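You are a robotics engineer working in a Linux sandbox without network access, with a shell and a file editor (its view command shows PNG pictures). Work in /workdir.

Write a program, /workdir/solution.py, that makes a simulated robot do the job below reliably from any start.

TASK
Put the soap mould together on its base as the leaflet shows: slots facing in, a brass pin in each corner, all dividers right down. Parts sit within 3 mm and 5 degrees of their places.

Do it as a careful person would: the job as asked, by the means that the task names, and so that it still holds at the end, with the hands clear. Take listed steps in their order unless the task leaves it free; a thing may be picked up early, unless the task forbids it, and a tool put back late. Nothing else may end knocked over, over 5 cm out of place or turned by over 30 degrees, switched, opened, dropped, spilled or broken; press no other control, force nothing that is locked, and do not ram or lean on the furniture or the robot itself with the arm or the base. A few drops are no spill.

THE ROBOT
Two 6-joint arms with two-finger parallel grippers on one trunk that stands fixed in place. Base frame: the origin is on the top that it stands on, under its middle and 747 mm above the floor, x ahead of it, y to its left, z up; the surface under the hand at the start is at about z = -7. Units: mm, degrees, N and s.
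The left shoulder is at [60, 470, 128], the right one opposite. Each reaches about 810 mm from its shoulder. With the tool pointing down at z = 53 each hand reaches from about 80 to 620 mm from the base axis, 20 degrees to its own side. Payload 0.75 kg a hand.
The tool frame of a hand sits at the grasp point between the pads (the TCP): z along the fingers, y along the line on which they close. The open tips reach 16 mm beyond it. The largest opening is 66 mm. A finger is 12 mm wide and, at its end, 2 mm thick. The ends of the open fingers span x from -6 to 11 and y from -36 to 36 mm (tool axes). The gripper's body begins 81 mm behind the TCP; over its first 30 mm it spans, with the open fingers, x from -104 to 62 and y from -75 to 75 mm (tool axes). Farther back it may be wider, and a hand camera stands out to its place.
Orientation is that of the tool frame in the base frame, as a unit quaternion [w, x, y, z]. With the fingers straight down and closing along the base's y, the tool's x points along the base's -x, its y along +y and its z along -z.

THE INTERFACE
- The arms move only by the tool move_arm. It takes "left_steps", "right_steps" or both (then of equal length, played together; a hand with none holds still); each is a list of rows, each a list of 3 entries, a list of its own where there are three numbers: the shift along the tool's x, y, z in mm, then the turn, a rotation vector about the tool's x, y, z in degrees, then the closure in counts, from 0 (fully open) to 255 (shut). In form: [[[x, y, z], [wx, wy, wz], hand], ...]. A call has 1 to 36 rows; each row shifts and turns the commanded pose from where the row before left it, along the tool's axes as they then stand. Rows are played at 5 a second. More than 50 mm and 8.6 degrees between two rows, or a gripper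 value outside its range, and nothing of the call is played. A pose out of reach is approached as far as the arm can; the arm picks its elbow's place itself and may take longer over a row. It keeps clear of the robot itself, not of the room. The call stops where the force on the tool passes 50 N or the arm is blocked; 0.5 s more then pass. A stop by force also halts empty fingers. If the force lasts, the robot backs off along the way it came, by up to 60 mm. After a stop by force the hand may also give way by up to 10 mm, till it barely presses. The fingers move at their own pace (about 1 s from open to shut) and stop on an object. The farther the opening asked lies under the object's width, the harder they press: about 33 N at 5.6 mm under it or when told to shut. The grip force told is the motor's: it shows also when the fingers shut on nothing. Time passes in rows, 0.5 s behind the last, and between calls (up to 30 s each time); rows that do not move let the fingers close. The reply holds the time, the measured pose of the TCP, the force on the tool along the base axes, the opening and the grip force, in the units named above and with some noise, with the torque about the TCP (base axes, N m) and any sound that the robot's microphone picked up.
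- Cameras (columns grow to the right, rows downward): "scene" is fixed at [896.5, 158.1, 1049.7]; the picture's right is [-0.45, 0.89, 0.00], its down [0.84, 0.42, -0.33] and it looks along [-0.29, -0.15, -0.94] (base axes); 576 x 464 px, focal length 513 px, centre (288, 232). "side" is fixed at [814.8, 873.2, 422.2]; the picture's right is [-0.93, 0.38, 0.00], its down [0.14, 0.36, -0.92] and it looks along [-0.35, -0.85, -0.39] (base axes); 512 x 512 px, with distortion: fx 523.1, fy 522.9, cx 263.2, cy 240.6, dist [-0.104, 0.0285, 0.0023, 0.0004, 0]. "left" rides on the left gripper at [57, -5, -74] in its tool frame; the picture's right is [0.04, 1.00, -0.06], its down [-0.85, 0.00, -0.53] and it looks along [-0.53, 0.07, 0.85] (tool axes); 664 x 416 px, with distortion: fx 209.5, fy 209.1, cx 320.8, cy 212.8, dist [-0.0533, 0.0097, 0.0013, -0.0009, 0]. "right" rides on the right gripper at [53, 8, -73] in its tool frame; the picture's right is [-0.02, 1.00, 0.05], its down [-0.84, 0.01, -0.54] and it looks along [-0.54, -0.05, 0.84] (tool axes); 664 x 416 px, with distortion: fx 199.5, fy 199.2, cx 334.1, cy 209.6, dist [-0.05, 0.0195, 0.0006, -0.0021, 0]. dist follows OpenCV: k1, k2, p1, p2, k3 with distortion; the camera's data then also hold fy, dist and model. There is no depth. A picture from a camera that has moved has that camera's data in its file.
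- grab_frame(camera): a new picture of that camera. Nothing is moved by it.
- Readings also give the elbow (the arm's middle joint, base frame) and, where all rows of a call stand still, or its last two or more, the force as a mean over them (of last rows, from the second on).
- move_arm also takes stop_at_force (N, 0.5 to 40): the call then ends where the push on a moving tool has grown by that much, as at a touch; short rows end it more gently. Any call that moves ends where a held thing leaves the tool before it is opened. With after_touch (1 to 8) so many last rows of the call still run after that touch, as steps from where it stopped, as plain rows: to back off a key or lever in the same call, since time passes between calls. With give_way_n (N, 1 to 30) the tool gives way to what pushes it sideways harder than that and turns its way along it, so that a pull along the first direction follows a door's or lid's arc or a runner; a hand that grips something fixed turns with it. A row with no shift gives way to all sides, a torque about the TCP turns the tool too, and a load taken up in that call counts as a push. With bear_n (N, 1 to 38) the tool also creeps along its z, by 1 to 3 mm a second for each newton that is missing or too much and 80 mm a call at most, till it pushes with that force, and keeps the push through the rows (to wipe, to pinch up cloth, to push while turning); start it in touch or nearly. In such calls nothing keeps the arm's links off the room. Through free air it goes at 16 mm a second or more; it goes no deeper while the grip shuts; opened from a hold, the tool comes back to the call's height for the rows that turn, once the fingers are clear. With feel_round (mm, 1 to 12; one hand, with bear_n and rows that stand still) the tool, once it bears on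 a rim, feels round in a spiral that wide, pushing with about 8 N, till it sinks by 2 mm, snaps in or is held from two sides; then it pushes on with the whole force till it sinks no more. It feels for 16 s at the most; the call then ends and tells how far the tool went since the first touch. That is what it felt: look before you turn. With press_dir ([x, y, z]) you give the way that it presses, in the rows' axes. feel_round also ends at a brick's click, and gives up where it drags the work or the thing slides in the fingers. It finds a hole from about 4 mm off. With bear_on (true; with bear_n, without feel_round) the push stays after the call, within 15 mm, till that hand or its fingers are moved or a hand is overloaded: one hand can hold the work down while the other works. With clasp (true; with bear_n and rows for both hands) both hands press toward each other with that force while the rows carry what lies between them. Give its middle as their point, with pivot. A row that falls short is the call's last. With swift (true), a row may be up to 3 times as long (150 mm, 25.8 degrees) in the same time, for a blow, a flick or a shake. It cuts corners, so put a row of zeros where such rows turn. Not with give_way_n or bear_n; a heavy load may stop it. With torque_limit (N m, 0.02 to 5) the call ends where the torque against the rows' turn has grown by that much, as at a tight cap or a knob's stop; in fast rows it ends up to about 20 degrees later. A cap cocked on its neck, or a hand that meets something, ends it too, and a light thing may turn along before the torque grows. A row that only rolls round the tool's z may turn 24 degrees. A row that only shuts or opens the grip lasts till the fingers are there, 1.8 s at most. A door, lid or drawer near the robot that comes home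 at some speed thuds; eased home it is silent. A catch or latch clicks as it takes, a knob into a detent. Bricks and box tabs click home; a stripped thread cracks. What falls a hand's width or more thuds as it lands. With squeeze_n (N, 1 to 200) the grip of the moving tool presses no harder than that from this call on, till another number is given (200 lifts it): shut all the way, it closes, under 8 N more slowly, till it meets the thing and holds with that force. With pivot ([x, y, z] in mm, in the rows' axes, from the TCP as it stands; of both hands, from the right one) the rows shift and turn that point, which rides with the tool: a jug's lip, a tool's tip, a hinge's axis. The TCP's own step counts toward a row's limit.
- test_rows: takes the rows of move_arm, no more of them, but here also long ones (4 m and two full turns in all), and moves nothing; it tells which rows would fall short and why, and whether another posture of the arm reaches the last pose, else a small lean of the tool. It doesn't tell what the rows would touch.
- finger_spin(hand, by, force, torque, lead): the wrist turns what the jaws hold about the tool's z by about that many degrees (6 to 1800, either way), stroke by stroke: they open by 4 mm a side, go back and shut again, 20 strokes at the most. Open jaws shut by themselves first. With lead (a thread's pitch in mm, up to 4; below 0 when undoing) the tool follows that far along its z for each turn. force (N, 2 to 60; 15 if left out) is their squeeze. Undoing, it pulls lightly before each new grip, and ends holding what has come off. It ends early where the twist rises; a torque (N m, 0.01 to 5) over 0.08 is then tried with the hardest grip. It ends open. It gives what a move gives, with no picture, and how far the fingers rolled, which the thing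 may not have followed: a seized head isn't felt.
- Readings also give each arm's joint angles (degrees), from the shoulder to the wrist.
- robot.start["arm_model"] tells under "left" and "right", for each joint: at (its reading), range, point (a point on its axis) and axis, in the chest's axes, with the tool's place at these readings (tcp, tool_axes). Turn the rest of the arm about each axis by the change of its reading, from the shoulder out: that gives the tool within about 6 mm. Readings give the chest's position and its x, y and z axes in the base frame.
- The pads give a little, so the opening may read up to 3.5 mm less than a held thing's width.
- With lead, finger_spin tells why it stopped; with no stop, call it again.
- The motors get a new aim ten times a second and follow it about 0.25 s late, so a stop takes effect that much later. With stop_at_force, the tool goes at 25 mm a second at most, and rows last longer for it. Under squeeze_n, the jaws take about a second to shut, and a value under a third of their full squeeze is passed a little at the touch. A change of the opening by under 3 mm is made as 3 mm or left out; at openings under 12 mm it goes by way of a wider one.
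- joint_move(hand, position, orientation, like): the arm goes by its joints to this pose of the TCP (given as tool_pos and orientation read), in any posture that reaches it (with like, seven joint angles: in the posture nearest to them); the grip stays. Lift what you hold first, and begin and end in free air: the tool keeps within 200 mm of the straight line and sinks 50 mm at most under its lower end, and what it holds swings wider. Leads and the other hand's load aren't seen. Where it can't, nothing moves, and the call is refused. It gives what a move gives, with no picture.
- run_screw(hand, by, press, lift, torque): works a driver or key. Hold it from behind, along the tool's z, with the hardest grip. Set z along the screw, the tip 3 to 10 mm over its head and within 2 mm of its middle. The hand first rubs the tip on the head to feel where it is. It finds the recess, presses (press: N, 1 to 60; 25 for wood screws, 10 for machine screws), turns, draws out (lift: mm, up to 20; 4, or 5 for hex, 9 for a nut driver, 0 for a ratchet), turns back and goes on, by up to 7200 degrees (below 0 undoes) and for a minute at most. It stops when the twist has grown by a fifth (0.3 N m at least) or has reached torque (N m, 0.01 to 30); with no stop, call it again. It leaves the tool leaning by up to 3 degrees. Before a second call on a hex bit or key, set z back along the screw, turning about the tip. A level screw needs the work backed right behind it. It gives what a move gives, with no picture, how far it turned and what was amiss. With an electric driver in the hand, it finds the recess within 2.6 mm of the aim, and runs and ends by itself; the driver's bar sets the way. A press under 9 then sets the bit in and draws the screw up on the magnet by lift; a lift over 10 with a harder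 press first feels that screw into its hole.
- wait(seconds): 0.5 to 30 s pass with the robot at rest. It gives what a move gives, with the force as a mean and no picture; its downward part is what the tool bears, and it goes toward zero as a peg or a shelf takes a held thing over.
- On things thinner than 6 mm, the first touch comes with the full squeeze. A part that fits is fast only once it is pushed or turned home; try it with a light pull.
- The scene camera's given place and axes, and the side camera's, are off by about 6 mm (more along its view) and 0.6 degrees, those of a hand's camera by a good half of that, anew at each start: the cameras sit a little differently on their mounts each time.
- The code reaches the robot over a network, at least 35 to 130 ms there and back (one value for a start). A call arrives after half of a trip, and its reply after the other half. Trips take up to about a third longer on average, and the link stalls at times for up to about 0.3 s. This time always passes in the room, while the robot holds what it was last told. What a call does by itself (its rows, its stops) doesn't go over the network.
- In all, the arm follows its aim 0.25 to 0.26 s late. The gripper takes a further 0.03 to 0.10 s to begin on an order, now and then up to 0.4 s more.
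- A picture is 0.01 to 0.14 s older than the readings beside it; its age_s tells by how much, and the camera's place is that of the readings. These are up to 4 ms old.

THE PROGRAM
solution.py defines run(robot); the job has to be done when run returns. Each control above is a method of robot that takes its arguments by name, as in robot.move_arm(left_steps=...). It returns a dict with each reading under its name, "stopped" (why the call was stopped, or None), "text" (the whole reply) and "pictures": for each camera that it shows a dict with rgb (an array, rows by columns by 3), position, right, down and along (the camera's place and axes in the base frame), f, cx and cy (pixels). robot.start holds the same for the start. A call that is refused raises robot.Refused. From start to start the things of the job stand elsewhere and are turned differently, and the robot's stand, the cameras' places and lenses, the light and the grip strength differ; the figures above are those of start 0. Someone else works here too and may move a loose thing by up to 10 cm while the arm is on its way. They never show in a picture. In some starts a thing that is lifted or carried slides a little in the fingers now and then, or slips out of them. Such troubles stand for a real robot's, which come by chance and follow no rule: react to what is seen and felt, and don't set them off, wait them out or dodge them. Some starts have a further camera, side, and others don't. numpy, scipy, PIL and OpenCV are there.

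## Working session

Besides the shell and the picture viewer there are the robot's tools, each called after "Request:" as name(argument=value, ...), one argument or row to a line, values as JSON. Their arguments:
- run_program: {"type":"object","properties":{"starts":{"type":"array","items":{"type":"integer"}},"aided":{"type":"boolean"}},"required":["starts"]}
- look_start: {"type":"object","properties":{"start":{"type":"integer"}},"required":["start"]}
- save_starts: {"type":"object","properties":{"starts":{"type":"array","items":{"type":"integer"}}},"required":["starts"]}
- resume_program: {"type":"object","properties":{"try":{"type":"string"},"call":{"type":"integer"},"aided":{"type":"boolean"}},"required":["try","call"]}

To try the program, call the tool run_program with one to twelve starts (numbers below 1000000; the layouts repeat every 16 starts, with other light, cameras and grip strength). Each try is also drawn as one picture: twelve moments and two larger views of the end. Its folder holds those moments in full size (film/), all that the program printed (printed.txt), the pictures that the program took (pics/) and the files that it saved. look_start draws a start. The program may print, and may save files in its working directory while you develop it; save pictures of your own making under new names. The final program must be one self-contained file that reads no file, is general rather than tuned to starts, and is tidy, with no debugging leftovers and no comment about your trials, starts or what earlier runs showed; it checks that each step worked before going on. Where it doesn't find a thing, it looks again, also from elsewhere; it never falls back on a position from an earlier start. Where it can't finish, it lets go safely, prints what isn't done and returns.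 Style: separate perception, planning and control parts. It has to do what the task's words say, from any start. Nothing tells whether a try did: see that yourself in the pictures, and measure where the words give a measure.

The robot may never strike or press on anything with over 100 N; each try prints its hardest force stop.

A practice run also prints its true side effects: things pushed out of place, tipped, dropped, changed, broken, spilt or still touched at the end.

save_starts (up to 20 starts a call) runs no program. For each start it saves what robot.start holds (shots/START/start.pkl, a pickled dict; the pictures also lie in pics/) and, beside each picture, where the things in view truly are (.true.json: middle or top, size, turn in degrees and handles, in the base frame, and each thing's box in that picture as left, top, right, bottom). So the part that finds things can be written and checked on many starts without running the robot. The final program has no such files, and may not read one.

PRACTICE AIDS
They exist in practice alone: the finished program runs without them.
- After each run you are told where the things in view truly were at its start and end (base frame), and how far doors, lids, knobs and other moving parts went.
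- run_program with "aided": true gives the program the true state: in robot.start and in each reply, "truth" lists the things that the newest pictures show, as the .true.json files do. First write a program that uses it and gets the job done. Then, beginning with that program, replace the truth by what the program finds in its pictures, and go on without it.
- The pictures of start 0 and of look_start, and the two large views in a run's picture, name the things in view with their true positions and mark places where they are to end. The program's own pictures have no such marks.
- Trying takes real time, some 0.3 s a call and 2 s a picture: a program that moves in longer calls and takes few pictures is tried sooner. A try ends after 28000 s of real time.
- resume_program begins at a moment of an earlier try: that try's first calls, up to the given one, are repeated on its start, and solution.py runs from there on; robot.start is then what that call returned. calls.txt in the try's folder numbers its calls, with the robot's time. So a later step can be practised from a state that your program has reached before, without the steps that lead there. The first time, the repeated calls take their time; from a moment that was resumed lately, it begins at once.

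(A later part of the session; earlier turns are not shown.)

View /workdir/v/s0.png

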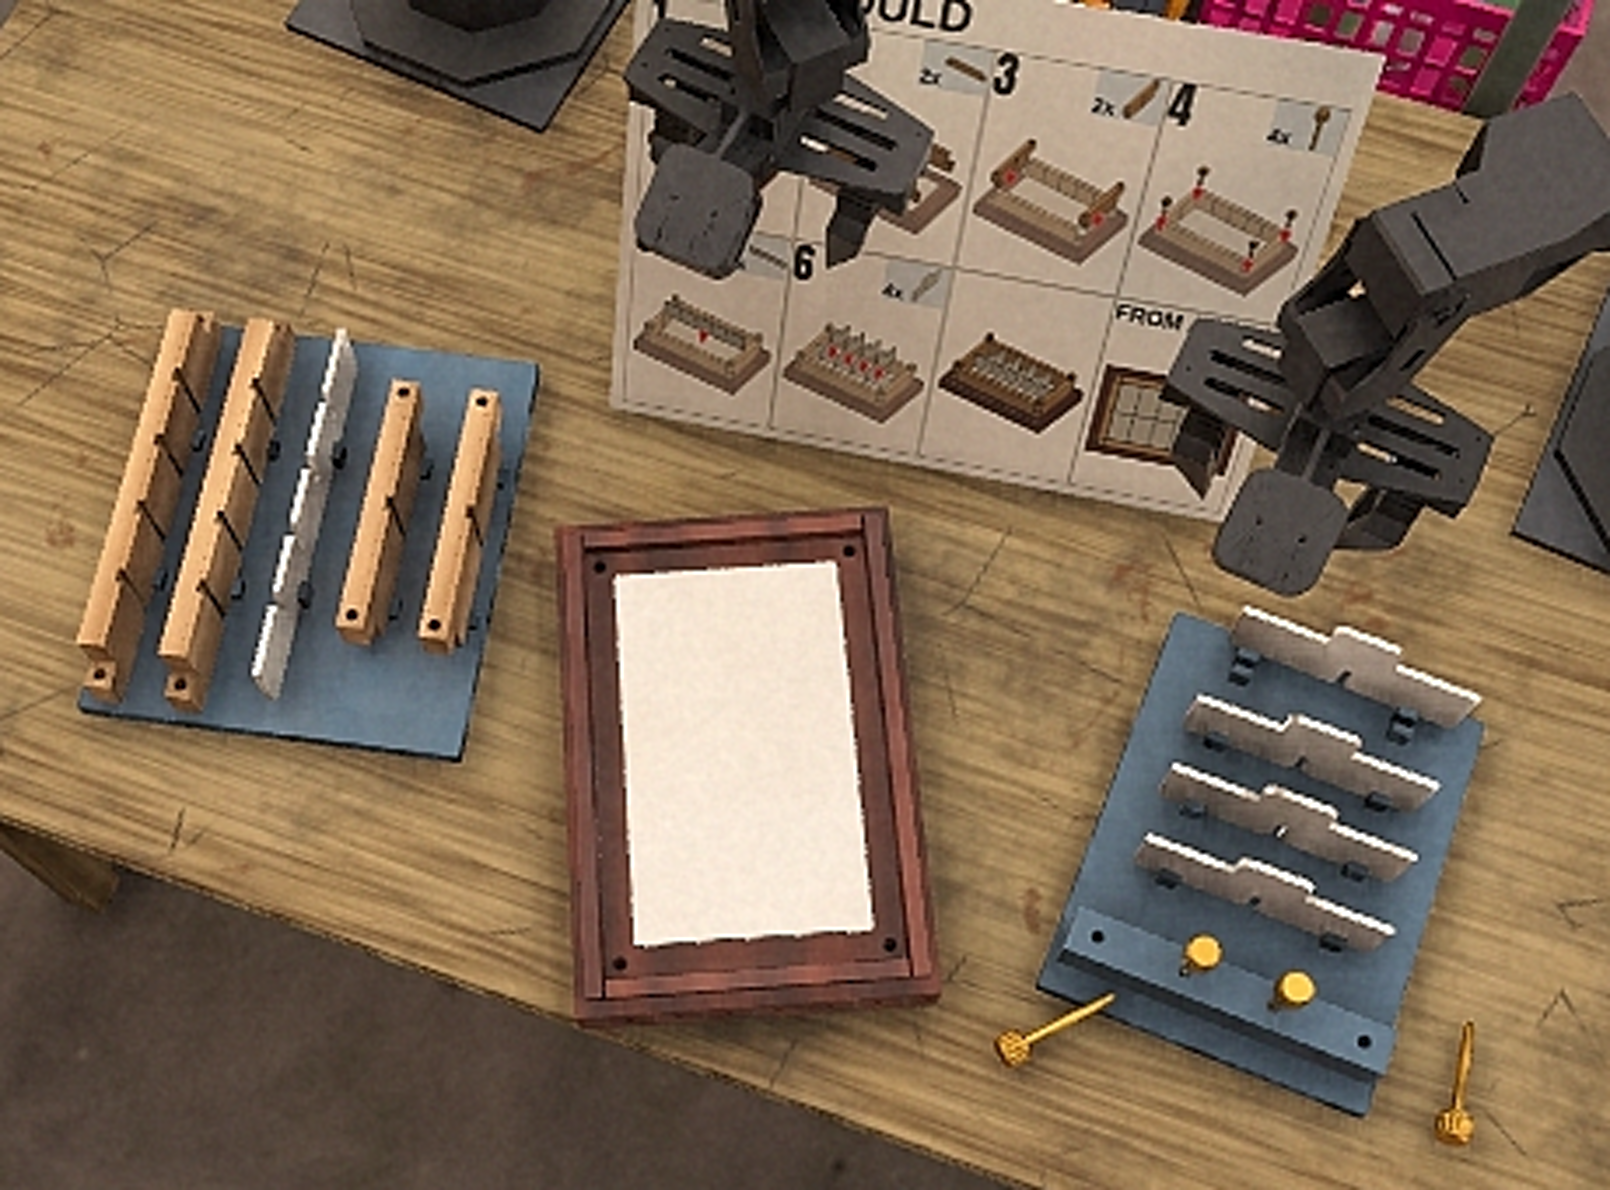

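View /workdir/v/s0s.png

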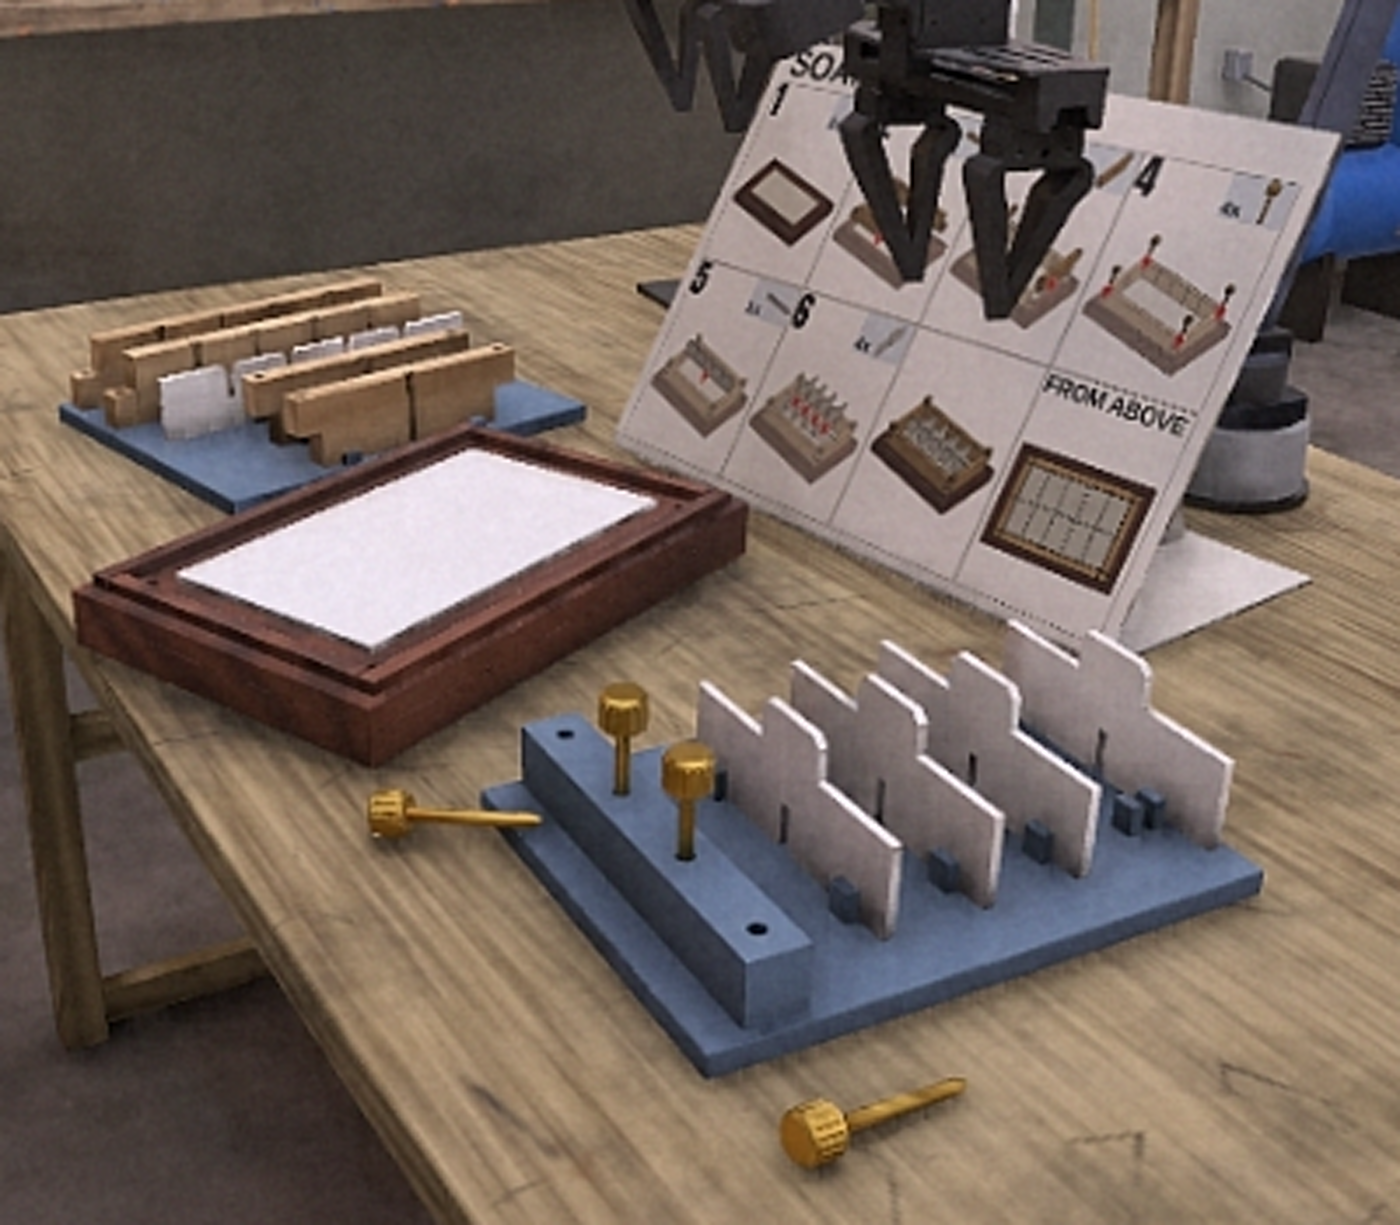

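View /workdir/v/sc0.png

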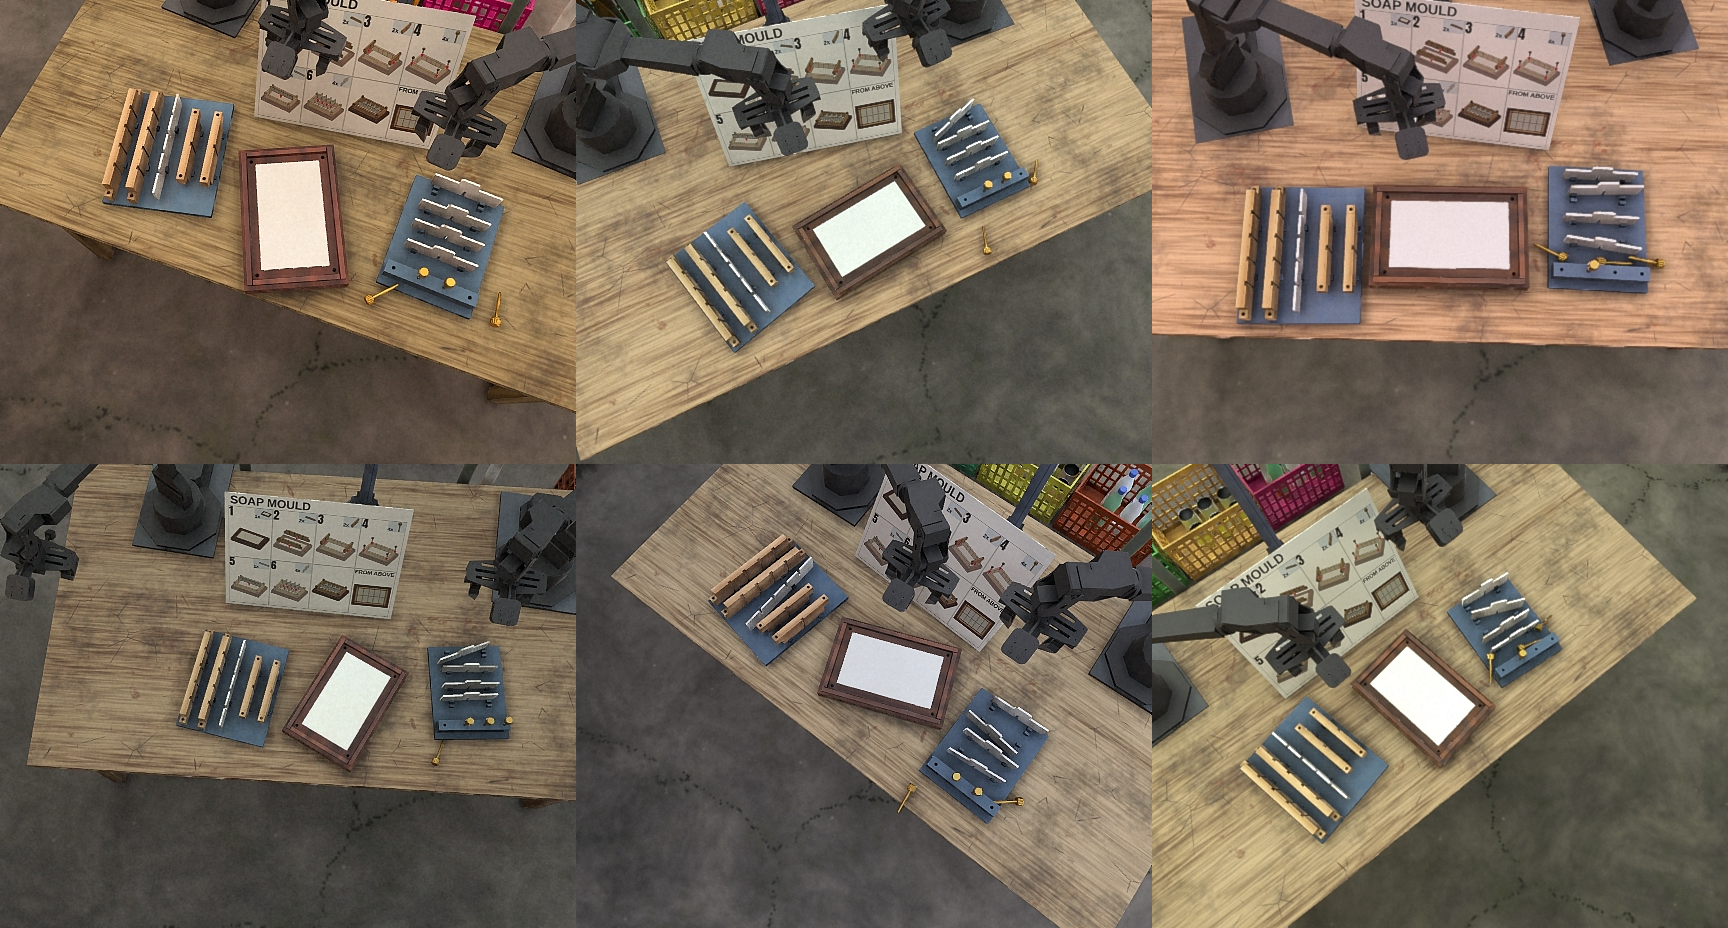

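View /workdir/v/sc6.png

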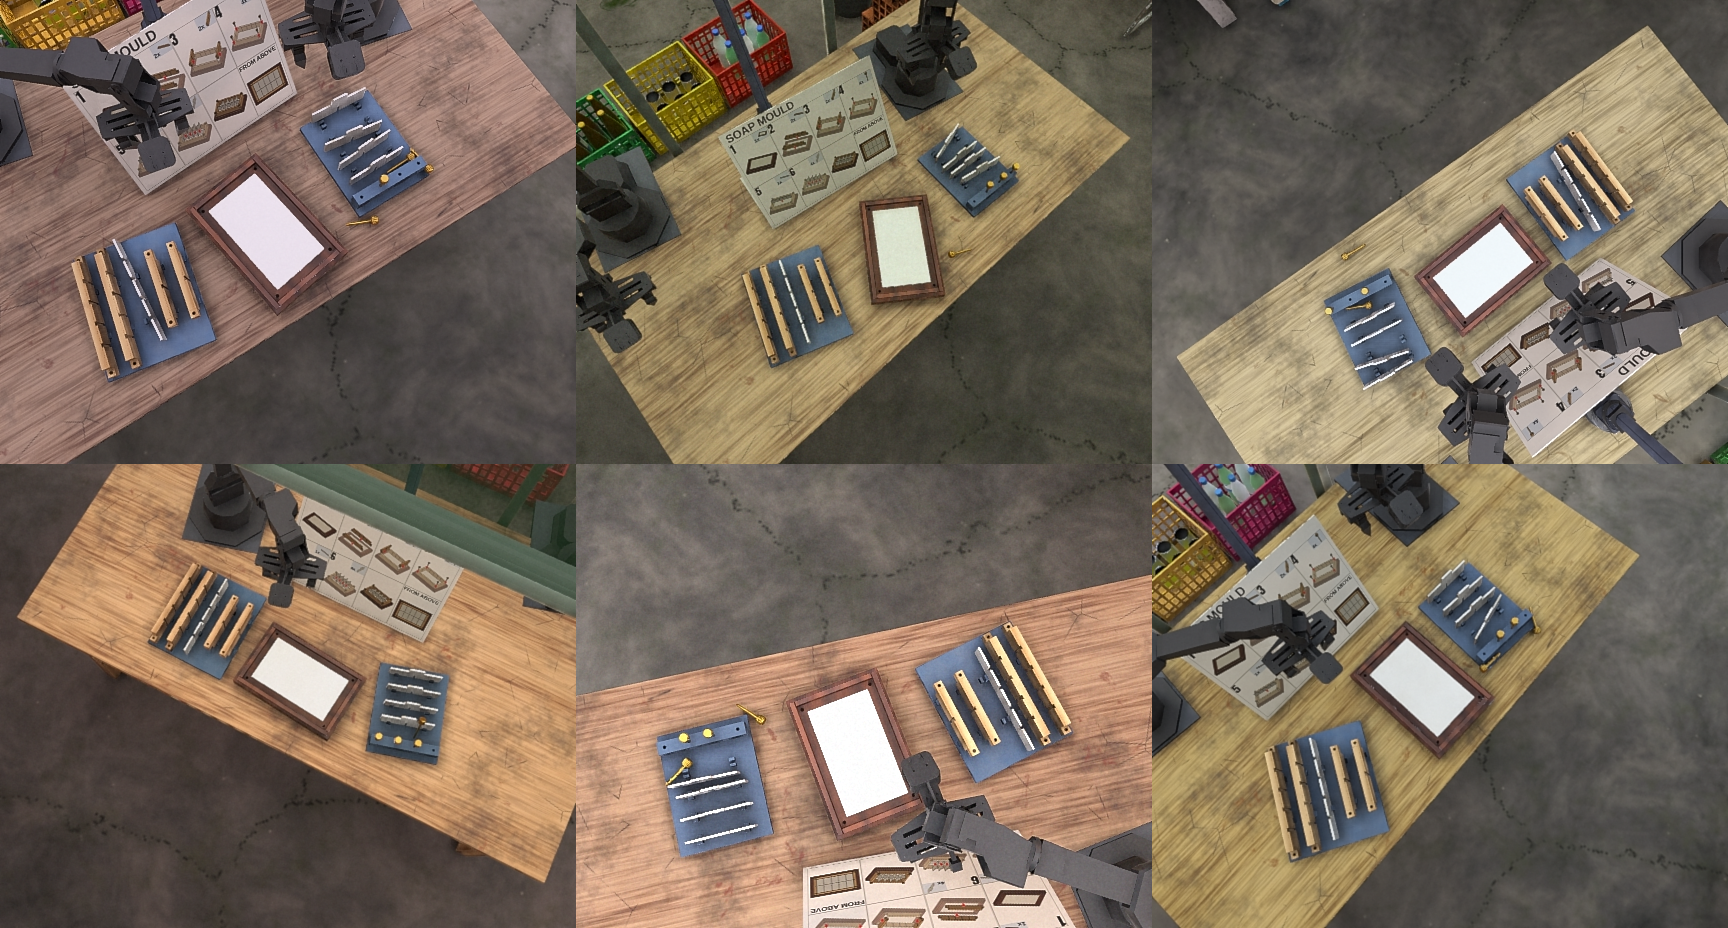

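View /workdir/v/sc12.png

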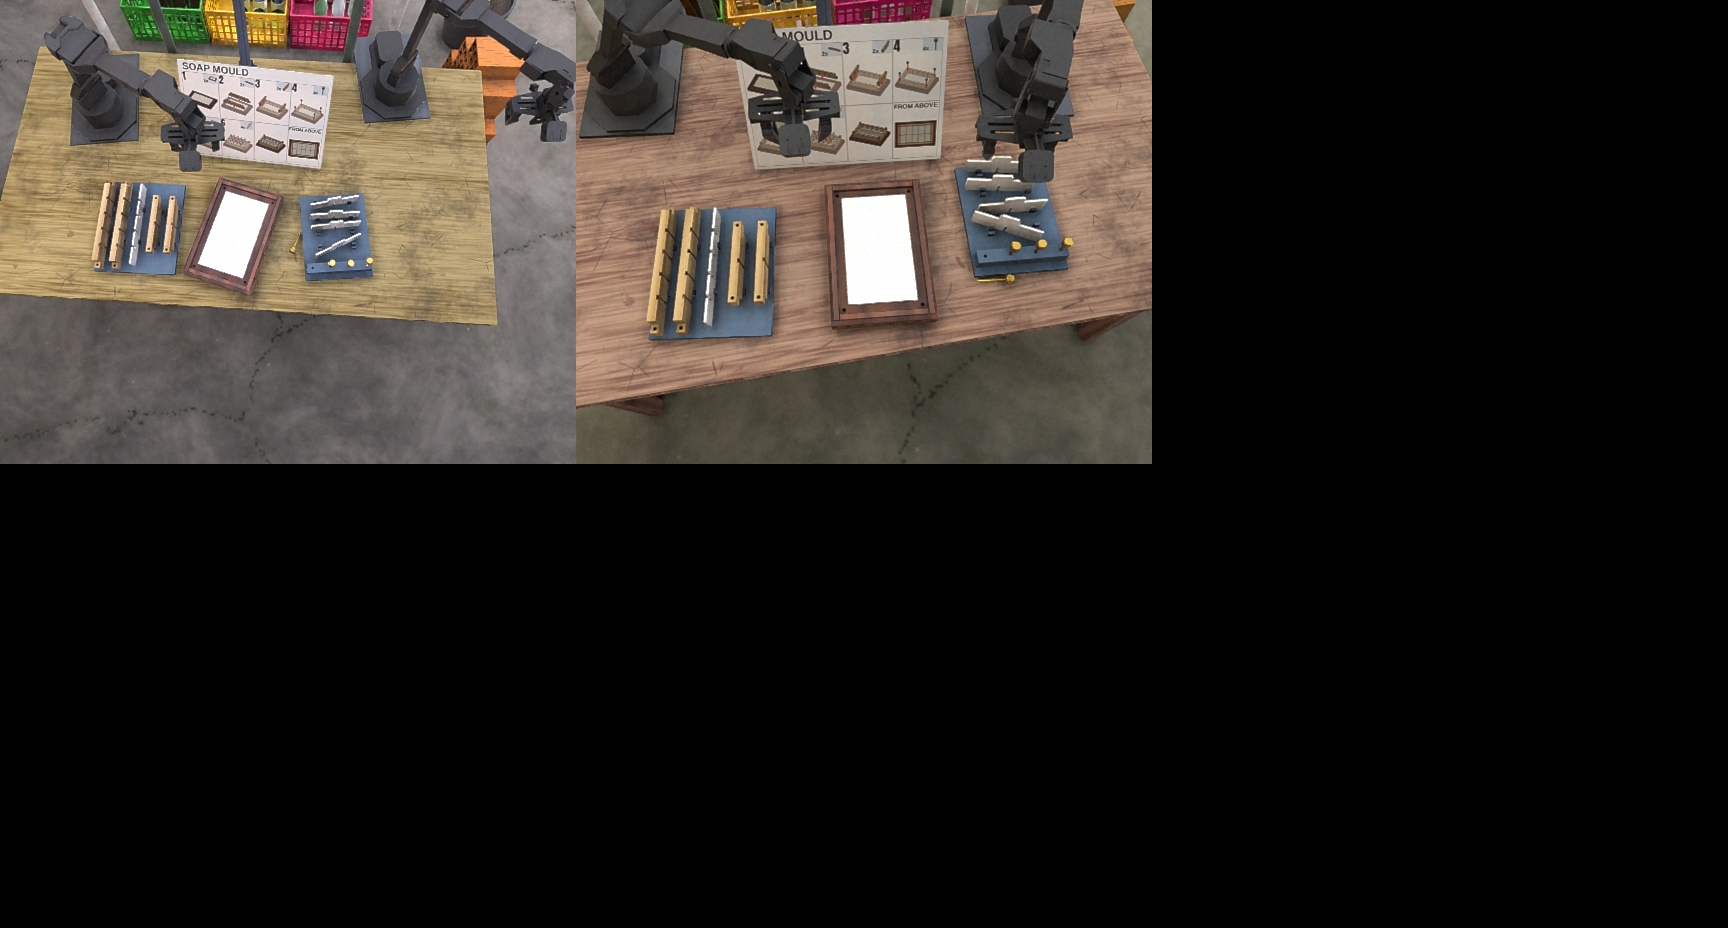

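```bash
cd /workdir && cat > tr.py <<'E'
import json,glob,sys,pickle
def things(s):
    out=[]
    for c in ['scene','side','left','right']:
        try: t=json.load(open(f'shots/{s}/pics/000_{c}.true.json'))['things']
        except: continue
        for a in t:
            if not any(a['name']==b['name'] and a.get('centre')==b.get('centre') for b in out): out.append(a)
    return out
if __name__=='__main__':
  for s in sys.argv[1:]:
    d=pickle.load(open(f'shots/{s}/start.pkl','rb'))
    print('==',s,d['left_tool_pos'],d['right_tool_pos'],list(d['pictures']),d['pictures']['scene']['position'],d['pictures']['scene']['f'])
    for a in sorted(things(s),key=lambda a:a['name']):
        print(a['name'][:11],*[int(v) for v in a['centre']],'|',*[int(v) for v in a['size']],'|',int(a['yaw']),a['tilt'],end=' ; ')
    print()
E
python3 tr.py 0 1 2 3 4 5 7 8 9 10 11 12 13 15
```

```text
== 0 [364.7, 205.3, 221.8] [341.5, -96.1, 250.3] ['scene', 'right', 'left', 'side'] [ 896.5  158.1 1049.7] 512.6
brass corne 607 225 7 | 19 19 76 | -20 96 ; brass corne 553 277 44 | 19 19 76 | 94 0 ; brass corne 549 331 44 | 19 19 76 | 94 0 ; brass corne 530 451 0 | 19 19 76 | 97 84 ; cross divid 324 297 38 | 149 4 63 | -87 0 ; cross divid 390 293 38 | 149 4 63 | -86 0 ; cross divid 438 296 38 | 149 4 63 | -86 0 ; cross divid 487 300 38 | 149 4 63 | -86 0 ; divider boa 449 297 15 | 204 268 43 | 94 0 ; long divide 519 -339 28 | 250 4 44 | 19 0 ; long mould  552 -437 31 | 277 17 49 | 19 0 ; long mould  535 -388 31 | 277 17 49 | 19 0 ; short mould 502 -291 31 | 176 17 49 | 19 0 ; short mould 486 -242 31 | 176 17 49 | 19 0 ; soap mould  542 -18 15 | 322 215 43 | 31 0 ; soap mould  203 -33 126 | 420 193 265 | 104 0 ; 
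== 1 [310.2, 171.6, 276.9] [344.2, -82.4, 222.3] ['scene', 'right', 'left', 'side'] [ 809.3 -109.5 1054.1] 477.6
brass corne 660 245 4 | 17 17 68 | -87 84 ; brass corne 561 284 44 | 17 17 68 | 93 0 ; brass corne 559 332 44 | 17 17 68 | 93 0 ; brass corne 556 428 4 | 17 17 68 | 74 84 ; cross divid 373 298 38 | 133 4 57 | -67 0 ; cross divid 416 300 38 | 133 4 57 | -87 0 ; cross divid 459 303 38 | 133 4 57 | -87 0 ; cross divid 502 305 38 | 133 4 57 | -87 0 ; divider boa 469 303 18 | 182 240 38 | 93 0 ; long divide 520 -292 30 | 223 4 39 | 18 0 ; long mould  548 -380 32 | 248 15 44 | 18 0 ; long mould  534 -336 32 | 248 15 44 | 18 0 ; short mould 506 -248 32 | 157 15 44 | 18 0 ; short mould 492 -204 32 | 157 15 44 | 18 0 ; soap mould  540 11 18 | 288 192 38 | 99 0 ; soap mould  208 -8 131 | 420 193 265 | 79 0 ; 
== 2 [324.2, 721.2, 214.8] [325.1, -141.2, 226.7] ['scene', 'right', 'left', 'side'] [ 815.3 -179.1 1235.6] 611.6
brass corne 566 112 16 | 19 19 76 | 134 77 ; brass corne 625 172 50 | 19 19 76 | 75 2 ; brass corne 618 235 19 | 19 19 76 | -13 83 ; brass corne 626 300 16 | 19 19 76 | 160 102 ; cross divid 432 252 44 | 148 4 63 | -105 0 ; cross divid 466 254 44 | 148 4 63 | -102 0 ; cross divid 525 226 44 | 148 4 63 | -105 0 ; cross divid 578 215 44 | 148 4 63 | -112 0 ; long divide 463 -386 34 | 249 4 44 | -12 0 ; long mould  441 -486 37 | 276 17 49 | -12 0 ; long mould  452 -436 37 | 276 17 49 | -12 0 ; mould wall  463 -386 13 | 246 289 28 | 78 0 ; short mould 474 -335 37 | 175 17 49 | -12 0 ; short mould 485 -285 37 | 175 17 49 | -12 0 ; soap mould  494 -83 21 | 321 214 43 | -103 0 ; soap mould  182 5 132 | 420 193 265 | 71 0 ; 
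== 3 [308.4, 283.4, 290.4] [379.8, -644.6, 224.7] ['scene', 'right', 'left', 'side'] [ 923.5  -49.1 1485. ] 636.1
brass corne 581 269 -3 | 17 17 67 | 53 84 ; brass corne 513 316 36 | 17 17 67 | 82 2 ; brass corne 504 362 36 | 17 17 67 | 100 2 ; brass corne 496 406 36 | 17 17 67 | 46 2 ; cross divid 331 296 31 | 131 4 56 | 120 0 ; cross divid 370 313 31 | 131 4 56 | 100 0 ; cross divid 411 320 31 | 131 4 56 | -80 0 ; cross divid 441 319 31 | 131 4 56 | -78 0 ; divider boa 421 322 10 | 179 236 38 | 100 0 ; long divide 504 -245 22 | 219 4 39 | -5 0 ; long mould  496 -335 24 | 243 15 43 | -5 0 ; long mould  500 -290 24 | 243 15 43 | -5 0 ; short mould 507 -200 24 | 155 15 43 | -5 0 ; short mould 511 -154 24 | 155 15 43 | -5 0 ; soap mould  499 31 10 | 283 188 38 | 158 0 ; 
== 4 [317.6, 157.5, 269.9] [344.0, -83.2, 217.0] ['scene', 'right', 'left', 'side'] [ 759.6   90.5 1071.8] 444.6
brass corne 687 162 -4 | 19 19 74 | 97 81 ; brass corne 588 223 40 | 19 19 74 | 39 4 ; brass corne 589 277 40 | 19 19 74 | 87 2 ; brass corne 556 357 5 | 19 19 74 | 42 98 ; cross divid 372 270 34 | 144 4 61 | -90 0 ; cross divid 448 237 34 | 144 4 61 | 82 0 ; cross divid 480 256 34 | 144 4 61 | -93 0 ; cross divid 533 249 34 | 144 4 61 | -86 0 ; divider boa 490 255 12 | 197 259 42 | 87 0 ; long divide 453 -388 25 | 242 4 43 | -4 0 ; long mould  441 -492 27 | 268 17 48 | -12 0 ; long mould  452 -444 27 | 268 17 48 | -12 0 ; short mould 482 -348 27 | 170 17 48 | -12 0 ; short mould 483 -298 27 | 170 17 48 | -12 0 ; soap mould  459 -43 12 | 311 208 42 | 109 0 ; soap mould  164 -91 123 | 420 193 265 | 85 0 ; 
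== 5 [288.6, 205.8, 278.6] [343.3, -88.3, 220.7] ['scene', 'right', 'left', 'side'] [ 739.2 -103.8 1043.7] 447.5
brass corne 538 219 12 | 18 18 69 | 51 79 ; brass corne 572 280 42 | 18 18 69 | 83 0 ; brass corne 557 334 14 | 18 18 69 | -13 84 ; brass corne 536 405 10 | 18 18 69 | -126 74 ; cross divid 377 343 37 | 136 4 58 | 83 0 ; cross divid 437 332 37 | 136 4 58 | 65 0 ; cross divid 485 314 37 | 136 4 58 | -96 0 ; cross divid 519 311 37 | 136 4 58 | -97 6 ; long divide 454 -253 28 | 228 4 40 | 11 0 ; long mould  471 -345 30 | 252 16 45 | 11 0 ; long mould  462 -299 30 | 252 16 45 | 11 0 ; mould wall  454 -253 9 | 225 264 25 | 101 0 ; short mould 445 -207 30 | 160 16 45 | 11 0 ; short mould 436 -161 30 | 160 16 45 | 11 0 ; soap mould  487 46 15 | 293 196 39 | 7 0 ; soap mould  177 -1 129 | 420 193 265 | 90 0 ; 
== 7 [331.3, 256.7, 276.1] [348.3, -64.4, 222.9] ['scene', 'right', 'left', 'side'] [ 794.3   11.4 1031. ] 490.5
brass corne 576 271 4 | 18 18 70 | 173 84 ; brass corne 522 332 45 | 18 18 70 | 101 0 ; brass corne 485 399 16 | 18 18 70 | -170 84 ; brass corne 493 446 18 | 18 18 70 | 106 87 ; cross divid 310 321 39 | 138 4 58 | -82 0 ; cross divid 391 322 39 | 138 4 58 | -86 0 ; cross divid 431 332 39 | 138 4 58 | -76 0 ; cross divid 475 342 39 | 138 4 58 | -78 0 ; divider boa 425 339 18 | 188 248 40 | 101 0 ; long divide 553 -217 30 | 231 4 41 | 8 0 ; long mould  570 -316 33 | 256 16 46 | 1 0 ; long mould  569 -268 33 | 256 16 46 | 1 0 ; short mould 568 -173 33 | 163 16 46 | 1 0 ; short mould 568 -126 33 | 163 16 46 | 1 0 ; soap mould  526 68 18 | 297 198 40 | -159 0 ; soap mould  199 23 131 | 420 193 265 | 106 0 ; 
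== 8 [284.8, 307.6, 351.1] [395.1, -469.5, 203.8] ['scene', 'right', 'left', 'side'] [ 791.2 -141.4 1112.2] 435.9
brass corne 598 264 3 | 17 17 67 | 145 84 ; brass corne 494 416 42 | 17 17 67 | 99 3 ; brass corne 490 463 42 | 17 17 67 | 99 3 ; brass corne 483 510 42 | 17 17 67 | 99 3 ; cross divid 310 411 37 | 131 4 56 | -62 0 ; cross divid 366 415 37 | 131 4 56 | -80 0 ; cross divid 394 424 37 | 131 4 56 | -81 0 ; cross divid 430 441 37 | 131 4 56 | -88 0 ; long divide 497 -180 28 | 220 4 39 | -8 0 ; long mould  484 -270 30 | 244 15 43 | -8 0 ; long mould  491 -225 30 | 244 15 43 | -8 0 ; mould wall  497 -180 10 | 217 255 25 | 82 0 ; short mould 504 -135 30 | 155 15 43 | -8 0 ; short mould 510 -90 30 | 155 15 43 | -8 0 ; soap mould  508 128 16 | 283 189 38 | 156 0 ; soap mould  173 63 130 | 420 193 265 | 94 0 ; 
== 9 [307.5, 177.2, 278.4] [282.7, -64.1, 251.1] ['scene', 'right', 'left', 'side'] [ 521.3   78.9 1076.7] 427.7
brass corne 701 209 2 | 17 17 68 | -9 84 ; brass corne 601 244 41 | 17 17 68 | 34 0 ; brass corne 587 290 13 | 17 17 68 | 169 84 ; brass corne 624 337 41 | 17 17 68 | 75 2 ; cross divid 417 338 35 | 133 4 57 | -102 0 ; cross divid 453 326 35 | 133 4 57 | -114 0 ; cross divid 509 293 35 | 133 4 57 | 75 0 ; cross divid 549 283 35 | 133 4 57 | 75 6 ; divider boa 519 291 15 | 182 240 38 | 75 0 ; long divide 437 -304 27 | 223 4 39 | -13 0 ; long mould  435 -391 29 | 247 15 44 | -7 0 ; long mould  432 -344 29 | 247 15 44 | -6 0 ; short mould 442 -253 29 | 157 15 44 | -6 0 ; short mould 447 -207 29 | 157 15 44 | -6 0 ; soap mould  448 0 15 | 288 192 38 | 87 0 ; soap mould  187 -29 128 | 420 193 265 | 86 0 ; 
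== 10 [368.7, 665.4, 253.8] [343.2, -239.7, 257.6] ['scene', 'right', 'left', 'side'] [ 936.  -130.2 1590.7] 637.4
brass corne 614 39 43 | 17 17 67 | 91 0 ; brass corne 613 86 43 | 17 17 67 | 91 0 ; brass corne 611 134 43 | 17 17 67 | 91 2 ; brass corne 566 136 37 | 17 17 67 | -19 38 ; cross divid 427 107 38 | 132 4 56 | 91 0 ; cross divid 470 108 38 | 132 4 56 | 91 0 ; cross divid 513 108 38 | 132 4 56 | 91 0 ; cross divid 554 106 38 | 132 4 56 | 91 6 ; long divide 385 -451 29 | 221 4 39 | -16 0 ; long mould  361 -539 31 | 245 15 44 | -16 0 ; long mould  373 -495 31 | 245 15 44 | -16 0 ; mould wall  385 -451 10 | 218 256 25 | 74 0 ; short mould 398 -407 31 | 156 15 44 | -16 0 ; short mould 410 -363 31 | 156 15 44 | -16 0 ; soap mould  500 -178 17 | 285 190 38 | -111 0 ; soap mould  180 -60 131 | 420 193 265 | 75 0 ; 
== 11 [253.4, 656.8, 279.9] [325.4, -140.0, 224.3] ['scene', 'right', 'left', 'side'] [ 406.3  -37.6 1272.6] 637.4
brass corne 645 98 5 | 17 17 68 | -59 84 ; brass corne 624 176 44 | 17 17 68 | 83 2 ; brass corne 630 221 44 | 17 17 68 | 157 3 ; brass corne 583 265 16 | 17 17 68 | 47 84 ; cross divid 442 220 38 | 132 4 56 | -97 0 ; cross divid 485 215 38 | 132 4 56 | -97 0 ; cross divid 527 210 38 | 132 4 56 | -97 0 ; cross divid 550 219 38 | 132 4 56 | 81 0 ; long divide 489 -376 30 | 222 4 39 | 6 0 ; long mould  506 -453 32 | 246 15 44 | 6 0 ; long mould  501 -408 32 | 246 15 44 | 6 0 ; mould wall  496 -362 11 | 219 257 25 | 96 0 ; short mould 491 -317 32 | 156 15 44 | 6 0 ; short mould 487 -271 32 | 156 15 44 | 6 0 ; soap mould  495 -72 18 | 285 190 38 | 0 0 ; soap mould  193 -84 131 | 420 193 265 | 79 0 ; 
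== 12 [270.7, 229.1, 326.8] [348.6, -61.6, 220.2] ['scene', 'right', 'left', 'side'] [ 759.9  -92.7 1067.3] 426.3
brass corne 585 278 14 | 19 19 74 | 2 83 ; brass corne 561 326 44 | 19 19 74 | 90 0 ; brass corne 561 378 44 | 19 19 74 | 90 0 ; brass corne 582 448 14 | 19 19 74 | 81 107 ; cross divid 341 350 38 | 146 4 62 | -86 0 ; cross divid 404 352 38 | 146 4 62 | -90 0 ; cross divid 451 352 38 | 146 4 62 | -90 0 ; cross divid 498 352 38 | 146 4 62 | 107 0 ; long divide 532 -244 28 | 244 4 43 | -26 0 ; long mould  487 -334 31 | 271 17 48 | -26 0 ; long mould  510 -289 31 | 271 17 48 | -27 0 ; mould wall  532 -244 8 | 241 283 27 | 63 0 ; short mould 555 -199 31 | 172 17 48 | -27 0 ; short mould 578 -154 31 | 172 17 48 | -27 0 ; soap mould  511 98 15 | 315 210 42 | 3 0 ; soap mould  181 -44 127 | 420 193 265 | 95 0 ; 
== 13 [318.2, 726.9, 212.7] [329.7, -130.2, 221.3] ['scene', 'right', 'left', 'side'] [ 853.7   58.1 1244.5] 432.7
brass corne 543 108 2 | 19 19 73 | -119 84 ; brass corne 632 198 44 | 19 19 73 | 89 2 ; brass corne 635 249 44 | 19 19 73 | 129 0 ; brass corne 634 302 44 | 19 19 73 | 89 2 ; cross divid 439 230 38 | 143 4 61 | -84 0 ; cross divid 479 227 38 | 143 4 61 | -91 0 ; cross divid 511 227 38 | 143 4 61 | -89 0 ; cross divid 572 225 38 | 143 4 61 | 111 0 ; long divide 459 -351 29 | 240 4 42 | -8 0 ; long mould  446 -449 31 | 266 17 48 | -8 0 ; long mould  453 -400 31 | 266 17 48 | -8 0 ; mould wall  459 -351 9 | 237 279 27 | 82 0 ; short mould 466 -302 31 | 169 17 48 | -8 0 ; short mould 472 -253 31 | 169 17 48 | -7 0 ; soap mould  511 -71 16 | 310 207 41 | -23 0 ; soap mould  178 20 128 | 420 193 265 | 78 0 ; 
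== 15 [408.7, 320.2, 217.5] [350.2, -55.0, 215.1] ['scene', 'right', 'left', 'side'] [ 903.9   30.9 1014.5] 523.0
brass corne 565 325 -3 | 19 19 73 | 177 83 ; brass corne 523 355 39 | 19 19 73 | 92 0 ; brass corne 522 406 39 | 19 19 73 | 92 0 ; brass corne 520 458 39 | 19 19 73 | 92 0 ; cross divid 314 366 33 | 144 4 61 | -95 0 ; cross divid 360 360 33 | 144 4 61 | -95 0 ; cross divid 414 377 33 | 144 4 61 | -88 0 ; cross divid 458 359 33 | 144 4 61 | -113 0 ; divider boa 424 377 11 | 196 259 41 | 92 0 ; long divide 513 -245 24 | 241 4 42 | -1 0 ; long mould  510 -345 26 | 267 17 48 | -1 0 ; long mould  511 -295 26 | 267 17 48 | -1 0 ; short mould 514 -196 26 | 170 17 48 | -1 0 ; short mould 515 -146 26 | 170 17 48 | -1 0 ; soap mould  492 89 11 | 310 207 41 | -179 0 ; soap mould  175 36 123 | 420 193 265 | 91 0 ; 
```

Request:
look_start(
  start=3,
)

```text
clock: 0.0
left_tool_pos: [308.4, 283.4, 290.4]
left_orientation: [-0.004, 0.001, 1.0, 0.004]
left_ft_force: [0.2, -0.2, -0.1]
left_torque: [-0.03, 0.01, -0.01]
left_width: 65.9
left_grasp_force: 0.1
left_joint angles: [36.9, -7.9, 0.0, 87.0, 0.0, 101.5, 36.8]
left_elbow: [73.9, 459.0, 433.2]
right_tool_pos: [379.8, -644.6, 224.7]
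right_orientation: [-0.016, 0.0, 1.0, 0.009]
right_ft_force: [0.3, 0.3, 0.9]
right_torque: [-0.01, 0.01, -0.02]
right_width: 65.9
right_grasp_force: 0.1
right_joint angles: [-28.6, 2.4, 0.0, 87.8, 0.0, 91.9, -28.6]
right_elbow: [123.0, -504.0, 425.0]
chest position: [0.1, 0.0, 127.9]
chest axes: [[1.0, -0.0005, 0.0], [0.0005, 1.0, 0.0], [0.0, 0.0, 1.0]]
pictures: runs/002_start3/pics/000_scene.png, runs/002_start3/pics/000_right.png, runs/002_start3/pics/000_left.png, runs/002_start3/pics/000_side.png
```

```bash
cd /workdir && cat > solution.py <<'E'
import numpy as np, time, pickle
def run(robot):
    print([k for k in robot.start.keys()])
    t=time.time()
    r=robot.move_arm(left_steps=[[[0,0,-10],[0,0,0],0]]*3)
    print(time.time()-t, r['text'], list(r['pictures']), list(r.keys()))
    print(r.get('truth'))
    t=time.time()
    r=robot.grab_frame(camera='left')
    print(time.time()-t, r['text'], list(r['pictures']), list(r.keys()))
    print(r.get('truth'))
    t=time.time()
    r=robot.test_rows(left_steps=[[[-500,0,0],[0,0,0],0]])
    print(time.time()-t, r)
    t=time.time()
    r=robot.wait(seconds=0.5)
    print(time.time()-t, r['text'])
E
```

```text
(no output)
```

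Request:
run_program(
  starts=[0],
  aided=true,
)

```text
start 0: the program ran to its end; ended at 2 s after 4 calls; force stops 0; side effects: none; picture: runs/003_start0/film.png
truly, at the start (base frame, mm): soap mould base middle [542.0, -18.0, 15.0], turned 31.0 degrees; long mould wall middle [552.0, -437.0, 31.0], turned 19.0 degrees; short mould wall middle [502.0, -291.0, 31.0], turned 19.0 degrees; long mould wall middle [535.0, -388.0, 31.0], turned 19.0 degrees; short mould wall middle [486.0, -242.0, 31.0], turned 19.0 degrees; long divider middle [519.0, -339.0, 28.0], turned 19.0 degrees; cross divider middle [324.0, 297.0, 38.0], turned -87.0 degrees; brass corner pin middle [607.0, 225.0, 7.0], turned -20.0 degrees; cross divider middle [390.0, 293.0, 38.0], turned -86.0 degrees; brass corner pin middle [553.0, 277.0, 44.0], turned 94.0 degrees; cross divider middle [438.0, 296.0, 38.0], turned -86.0 degrees; brass corner pin middle [549.0, 331.0, 44.0], turned 94.0 degrees; cross divider middle [487.0, 300.0, 38.0], turned -86.0 degrees; brass corner pin middle [530.0, 451.0, 0.0], turned 97.0 degrees; soap mould leaflet middle [203.0, -33.0, 126.0], turned 104.0 degrees; divider board middle [449.0, 297.0, 15.0], turned 94.0 degrees
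truly, at the end (base frame, mm): soap mould base middle [542.0, -18.0, 15.0], turned 31.0 degrees; long mould wall middle [552.0, -437.0, 31.0], turned 19.0 degrees; short mould wall middle [502.0, -291.0, 31.0], turned 19.0 degrees; long mould wall middle [535.0, -388.0, 31.0], turned 19.0 degrees; short mould wall middle [486.0, -242.0, 31.0], turned 19.0 degrees; long divider middle [519.0, -339.0, 28.0], turned 19.0 degrees; cross divider middle [324.0, 297.0, 38.0], turned -87.0 degrees; brass corner pin middle [607.0, 225.0, 7.0], turned -20.0 degrees; cross divider middle [390.0, 293.0, 38.0], turned -86.0 degrees; brass corner pin middle [553.0, 277.0, 44.0], turned 94.0 degrees; cross divider middle [438.0, 296.0, 38.0], turned -86.0 degrees; brass corner pin middle [549.0, 331.0, 44.0], turned 94.0 degrees; cross divider middle [487.0, 300.0, 38.0], turned -86.0 degrees; brass corner pin middle [530.0, 451.0, 0.0], turned 97.0 degrees; soap mould leaflet middle [203.0, -33.0, 126.0], turned 104.0 degrees; divider board middle [449.0, 297.0, 15.0], turned 94.0 degrees
.0]}, {'name': 'short mould wall', 'centre': [486.0, -242.0, 31.0], 'size': [176.0, 17.0, 49.0], 'yaw': 19.0, 'tilt': 0, 'foot_top_z': [6.0, 55.0]}, {'name': 'long divider', 'centre': [519.0, -339.0, 28.0], 'size': [250.0, 4.0, 44.0], 'yaw': 19.0, 'tilt': 0, 'foot_top_z': [6.0, 50.0]}, {'name': 'cross divider', 'centre': [324.0, 297.0, 38.0], 'size': [149.0, 4.0, 63.0], 'yaw': -87.0, 'tilt': 0, 'foot_top_z': [6.0, 69.0]}, {'name': 'brass corner pin', 'centre': [607.0, 225.0, 7.0], 'size': [19.0, 19.0, 76.0], 'yaw': -20.0, 'tilt': 96, 'foot_top_z': [-7.0, 21.0]}, {'name': 'cross divider', 'centre': [390.0, 293.0, 38.0], 'size': [149.0, 4.0, 63.0], 'yaw': -86.0, 'tilt': 0, 'foot_top_z': [6.0, 69.0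]}, {'name': 'brass corner pin', 'centre': [553.0, 277.0, 44.0], 'size': [19.0, 19.0, 76.0], 'yaw': 94.0, 'tilt': 0, 'foot_top_z': [6.0, 82.0]}, {'name': 'cross divider', 'centre': [438.0, 296.0, 38.0], 'size': [149.0, 4.0, 63.0], 'yaw': -86.0, 'tilt': 0, 'foot_top_z': [6.0, 69.0]}, {'name': 'brass corner pin', 'centre': [549.0, 331.0, 44.0], 'size': [19.0, 19.0, 76.0], 'yaw': 94.0, 'tilt': 0, 'foot_top_z': [6.0, 82.0]}, {'name': 'cross divider', 'centre': [487.0, 300.0, 38.0], 'size': [149.0, 4.0, 63.0], 'yaw': -86.0, 'tilt': 0, 'foot_top_z': [6.0, 69.0]}, {'name': 'brass corner pin', 'centre': [530.0, 451.0, 0.0], 'size': [19.0, 19.0, 76.0], 'yaw': 97.0, 'tilt': 84, 'foot_top_z': [-16.0, 16.0]}, {'name': 'soap mould leaflet', 'centre': [203.0, -33.0, 126.0], 'size': [420.0, 193.0, 265.0], 'yaw': 104.0, 'tilt': 0, 'foot_top_z': [-7.0, 259.0]}, {'name': 'divider board', 'centre': [449.0, 297.0, 15.0], 'size': [204.0, 268.0, 43.0], 'yaw': 94.0, 'tilt': 0, 'foot_top_z': [-7.0, 36.0]}], 'pictures': {}}
0.6484706401824951 clock: 2.4
left_tool_pos: [364.0, 205.8, 254.5]
left_orientation: [-0.001, 0.001, 1.0, 0.001]
left_ft_force: [-4.6, 3.3, -2.9]
left_mean force: [-4.18, 4.09, -3.56]
left_torque: [-0.14, -0.1, 0.01]
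left_width: 66.0
left_grasp_force: 0.0
left_joint angles: [41.0, 9.1, 0.0, 73.4, 0.0, 97.8, 40.9]
left_elbow: [140.0, 400.0, 415.0]
right_tool_pos: [341.0, -96.7, 250.4]
right_orientation: [-0.006, 0.0, 1.0, -0.009]
right_ft_force: [-3.0, -3.9, -3.0]
right_mean force: [-3.53, -4.64, -3.58]
right_torque: [0.12, -0.07, 0.01]
right_width: 66.0
right_grasp_force: 0.1
right_joint angles: [53.0, 25.1, 0.0, 50.2, 0.0, 105.9, 53.0]
right_elbow: [169.1, -325.2, 373.9]
chest position: [-0.1, -0.0, 127.8]
chest axes: [[1.0, 0.0, 0.0], [0.0, 1.0, 0.0], [0.0, 0.0, 1.0]]
```

```bash
cd /workdir && ls runs/003_start0 runs/003_start0/*/; cut -c1-500 runs/003_start0/printed.txt | grep -v -E '^(right_|chest|left_)'; cat runs/003_start0/calls.txt | cut -c1-300; grep -o "chest axes.*" runs/003_start0/printed.txt | cut -c1-700
```

```text
runs/003_start0:
calls.txt
film
film.png
pics
printed.txt
solution.py

runs/003_start0/film/:
00_0s.png
01_0s.png
02_0s.png
03_0s.png
04_0s.png
05_0s.png
06_2s.png
07_2s.png
08_2s.png
09_2s.png
10_2s.png
11_2s.png

runs/003_start0/pics/:
000_left.json
000_left.png
000_right.json
000_right.png
000_scene.json
000_scene.png
000_side.json
000_side.png
002_left.json
002_left.png
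['stopped', 'text', 'clock', 'left_tool_pos', 'left_orientation', 'left_ft_force', 'left_torque', 'left_width', 'left_grasp_force', 'left_joint angles', 'left_elbow', 'right_tool_pos', 'right_orientation', 'right_ft_force', 'right_torque', 'right_width', 'right_grasp_force', 'right_joint angles', 'right_elbow', 'chest position', 'chest axes', 'truth', 'pictures', 'arm_model']
0.9296882152557373 clock: 1.2
left joints allow a turn about the tool's z of: [210.0, -130.0]
[{'name': 'soap mould base', 'centre': [542.0, -18.0, 15.0], 'size': [322.0, 215.0, 43.0], 'yaw': 31.0, 'tilt': 0, 'foot_top_z': [-7.0, 36.0]}, {'name': 'long mould wall', 'centre': [552.0, -437.0, 31.0], 'size': [277.0, 17.0, 49.0], 'yaw': 19.0, 'tilt': 0, 'foot_top_z': [6.0, 55.0]}, {'name': 'short mould wall', 'centre': [502.0, -291.0, 31.0], 'size': [176.0, 17.0, 49.0], 'yaw': 19.0, 'tilt': 0, 'foot_top_z': [6.0, 55.0]}, {'name': 'long mould wall', 'centre': [535.0, -388.0, 31.0], 'size': [2
0.7000620365142822 taken ['left'] ['stopped', 'text', 'taken', 'truth', 'pictures']
[{'name': 'soap mould base', 'centre': [542.0, -18.0, 15.0], 'size': [322.0, 215.0, 43.0], 'yaw': 31.0, 'tilt': 0, 'foot_top_z': [-7.0, 36.0]}, {'name': 'long mould wall', 'centre': [552.0, -437.0, 31.0], 'size': [277.0, 17.0, 49.0], 'yaw': 19.0, 'tilt': 0, 'foot_top_z': [6.0, 55.0]}, {'name': 'short mould wall', 'centre': [502.0, -291.0, 31.0], 'size': [176.0, 17.0, 49.0], 'yaw': 19.0, 'tilt': 0, 'foot_top_z': [6.0, 55.0]}, {'name': 'long mould wall', 'centre': [535.0, -388.0, 31.0], 'size': [2
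0.13733983039855957 {'stopped': None, 'text': 'left hand would fall short: row 1 (row 1: the arm is stretched; short by 371.0 mm and 0.0 degrees; no clear posture reaches the last pose from here)', 'left hand would fall short': 'row 1 (row 1: the arm is stretched; short by 371.0 mm and 0.0 degrees; no clear posture reaches the last pose from here)', 'truth': [{'name': 'soap mould base', 'centre': [542.0, -18.0, 15.0], 'size': [322.0, 215.0, 43.0], 'yaw': 31.0, 'tilt': 0, 'foot_top_z': [-7.0, 36.
0.6484706401824951 clock: 2.4
1 1.2 s move_arm
2 1.2 s grab_frame
3 1.3 s test_rows
4 2.4 s wait
chest axes', 'truth', 'pictures', 'arm_model']
chest axes: [[1.0, 0.0, 0.0], [0.0, 1.0, 0.0], [0.0, 0.0, 1.0]] [] ['stopped', 'text', 'clock', 'left_tool_pos', 'left_orientation', 'left_ft_force', 'left_torque', 'left_width', 'left_grasp_force', 'left_joint angles', 'left_elbow', 'right_tool_pos', 'right_orientation', 'right_ft_force', 'right_torque', 'right_width', 'right_grasp_force', 'right_joint angles', 'right_elbow', "left joints allow a turn about the tool's z of", 'chest position', 'chest axes', 'truth', 'pictures']
chest axes: [[1.0, 0.0, 0.0], [0.0, 1.0, 0.0], [0.0, 0.0, 1.0]]
```

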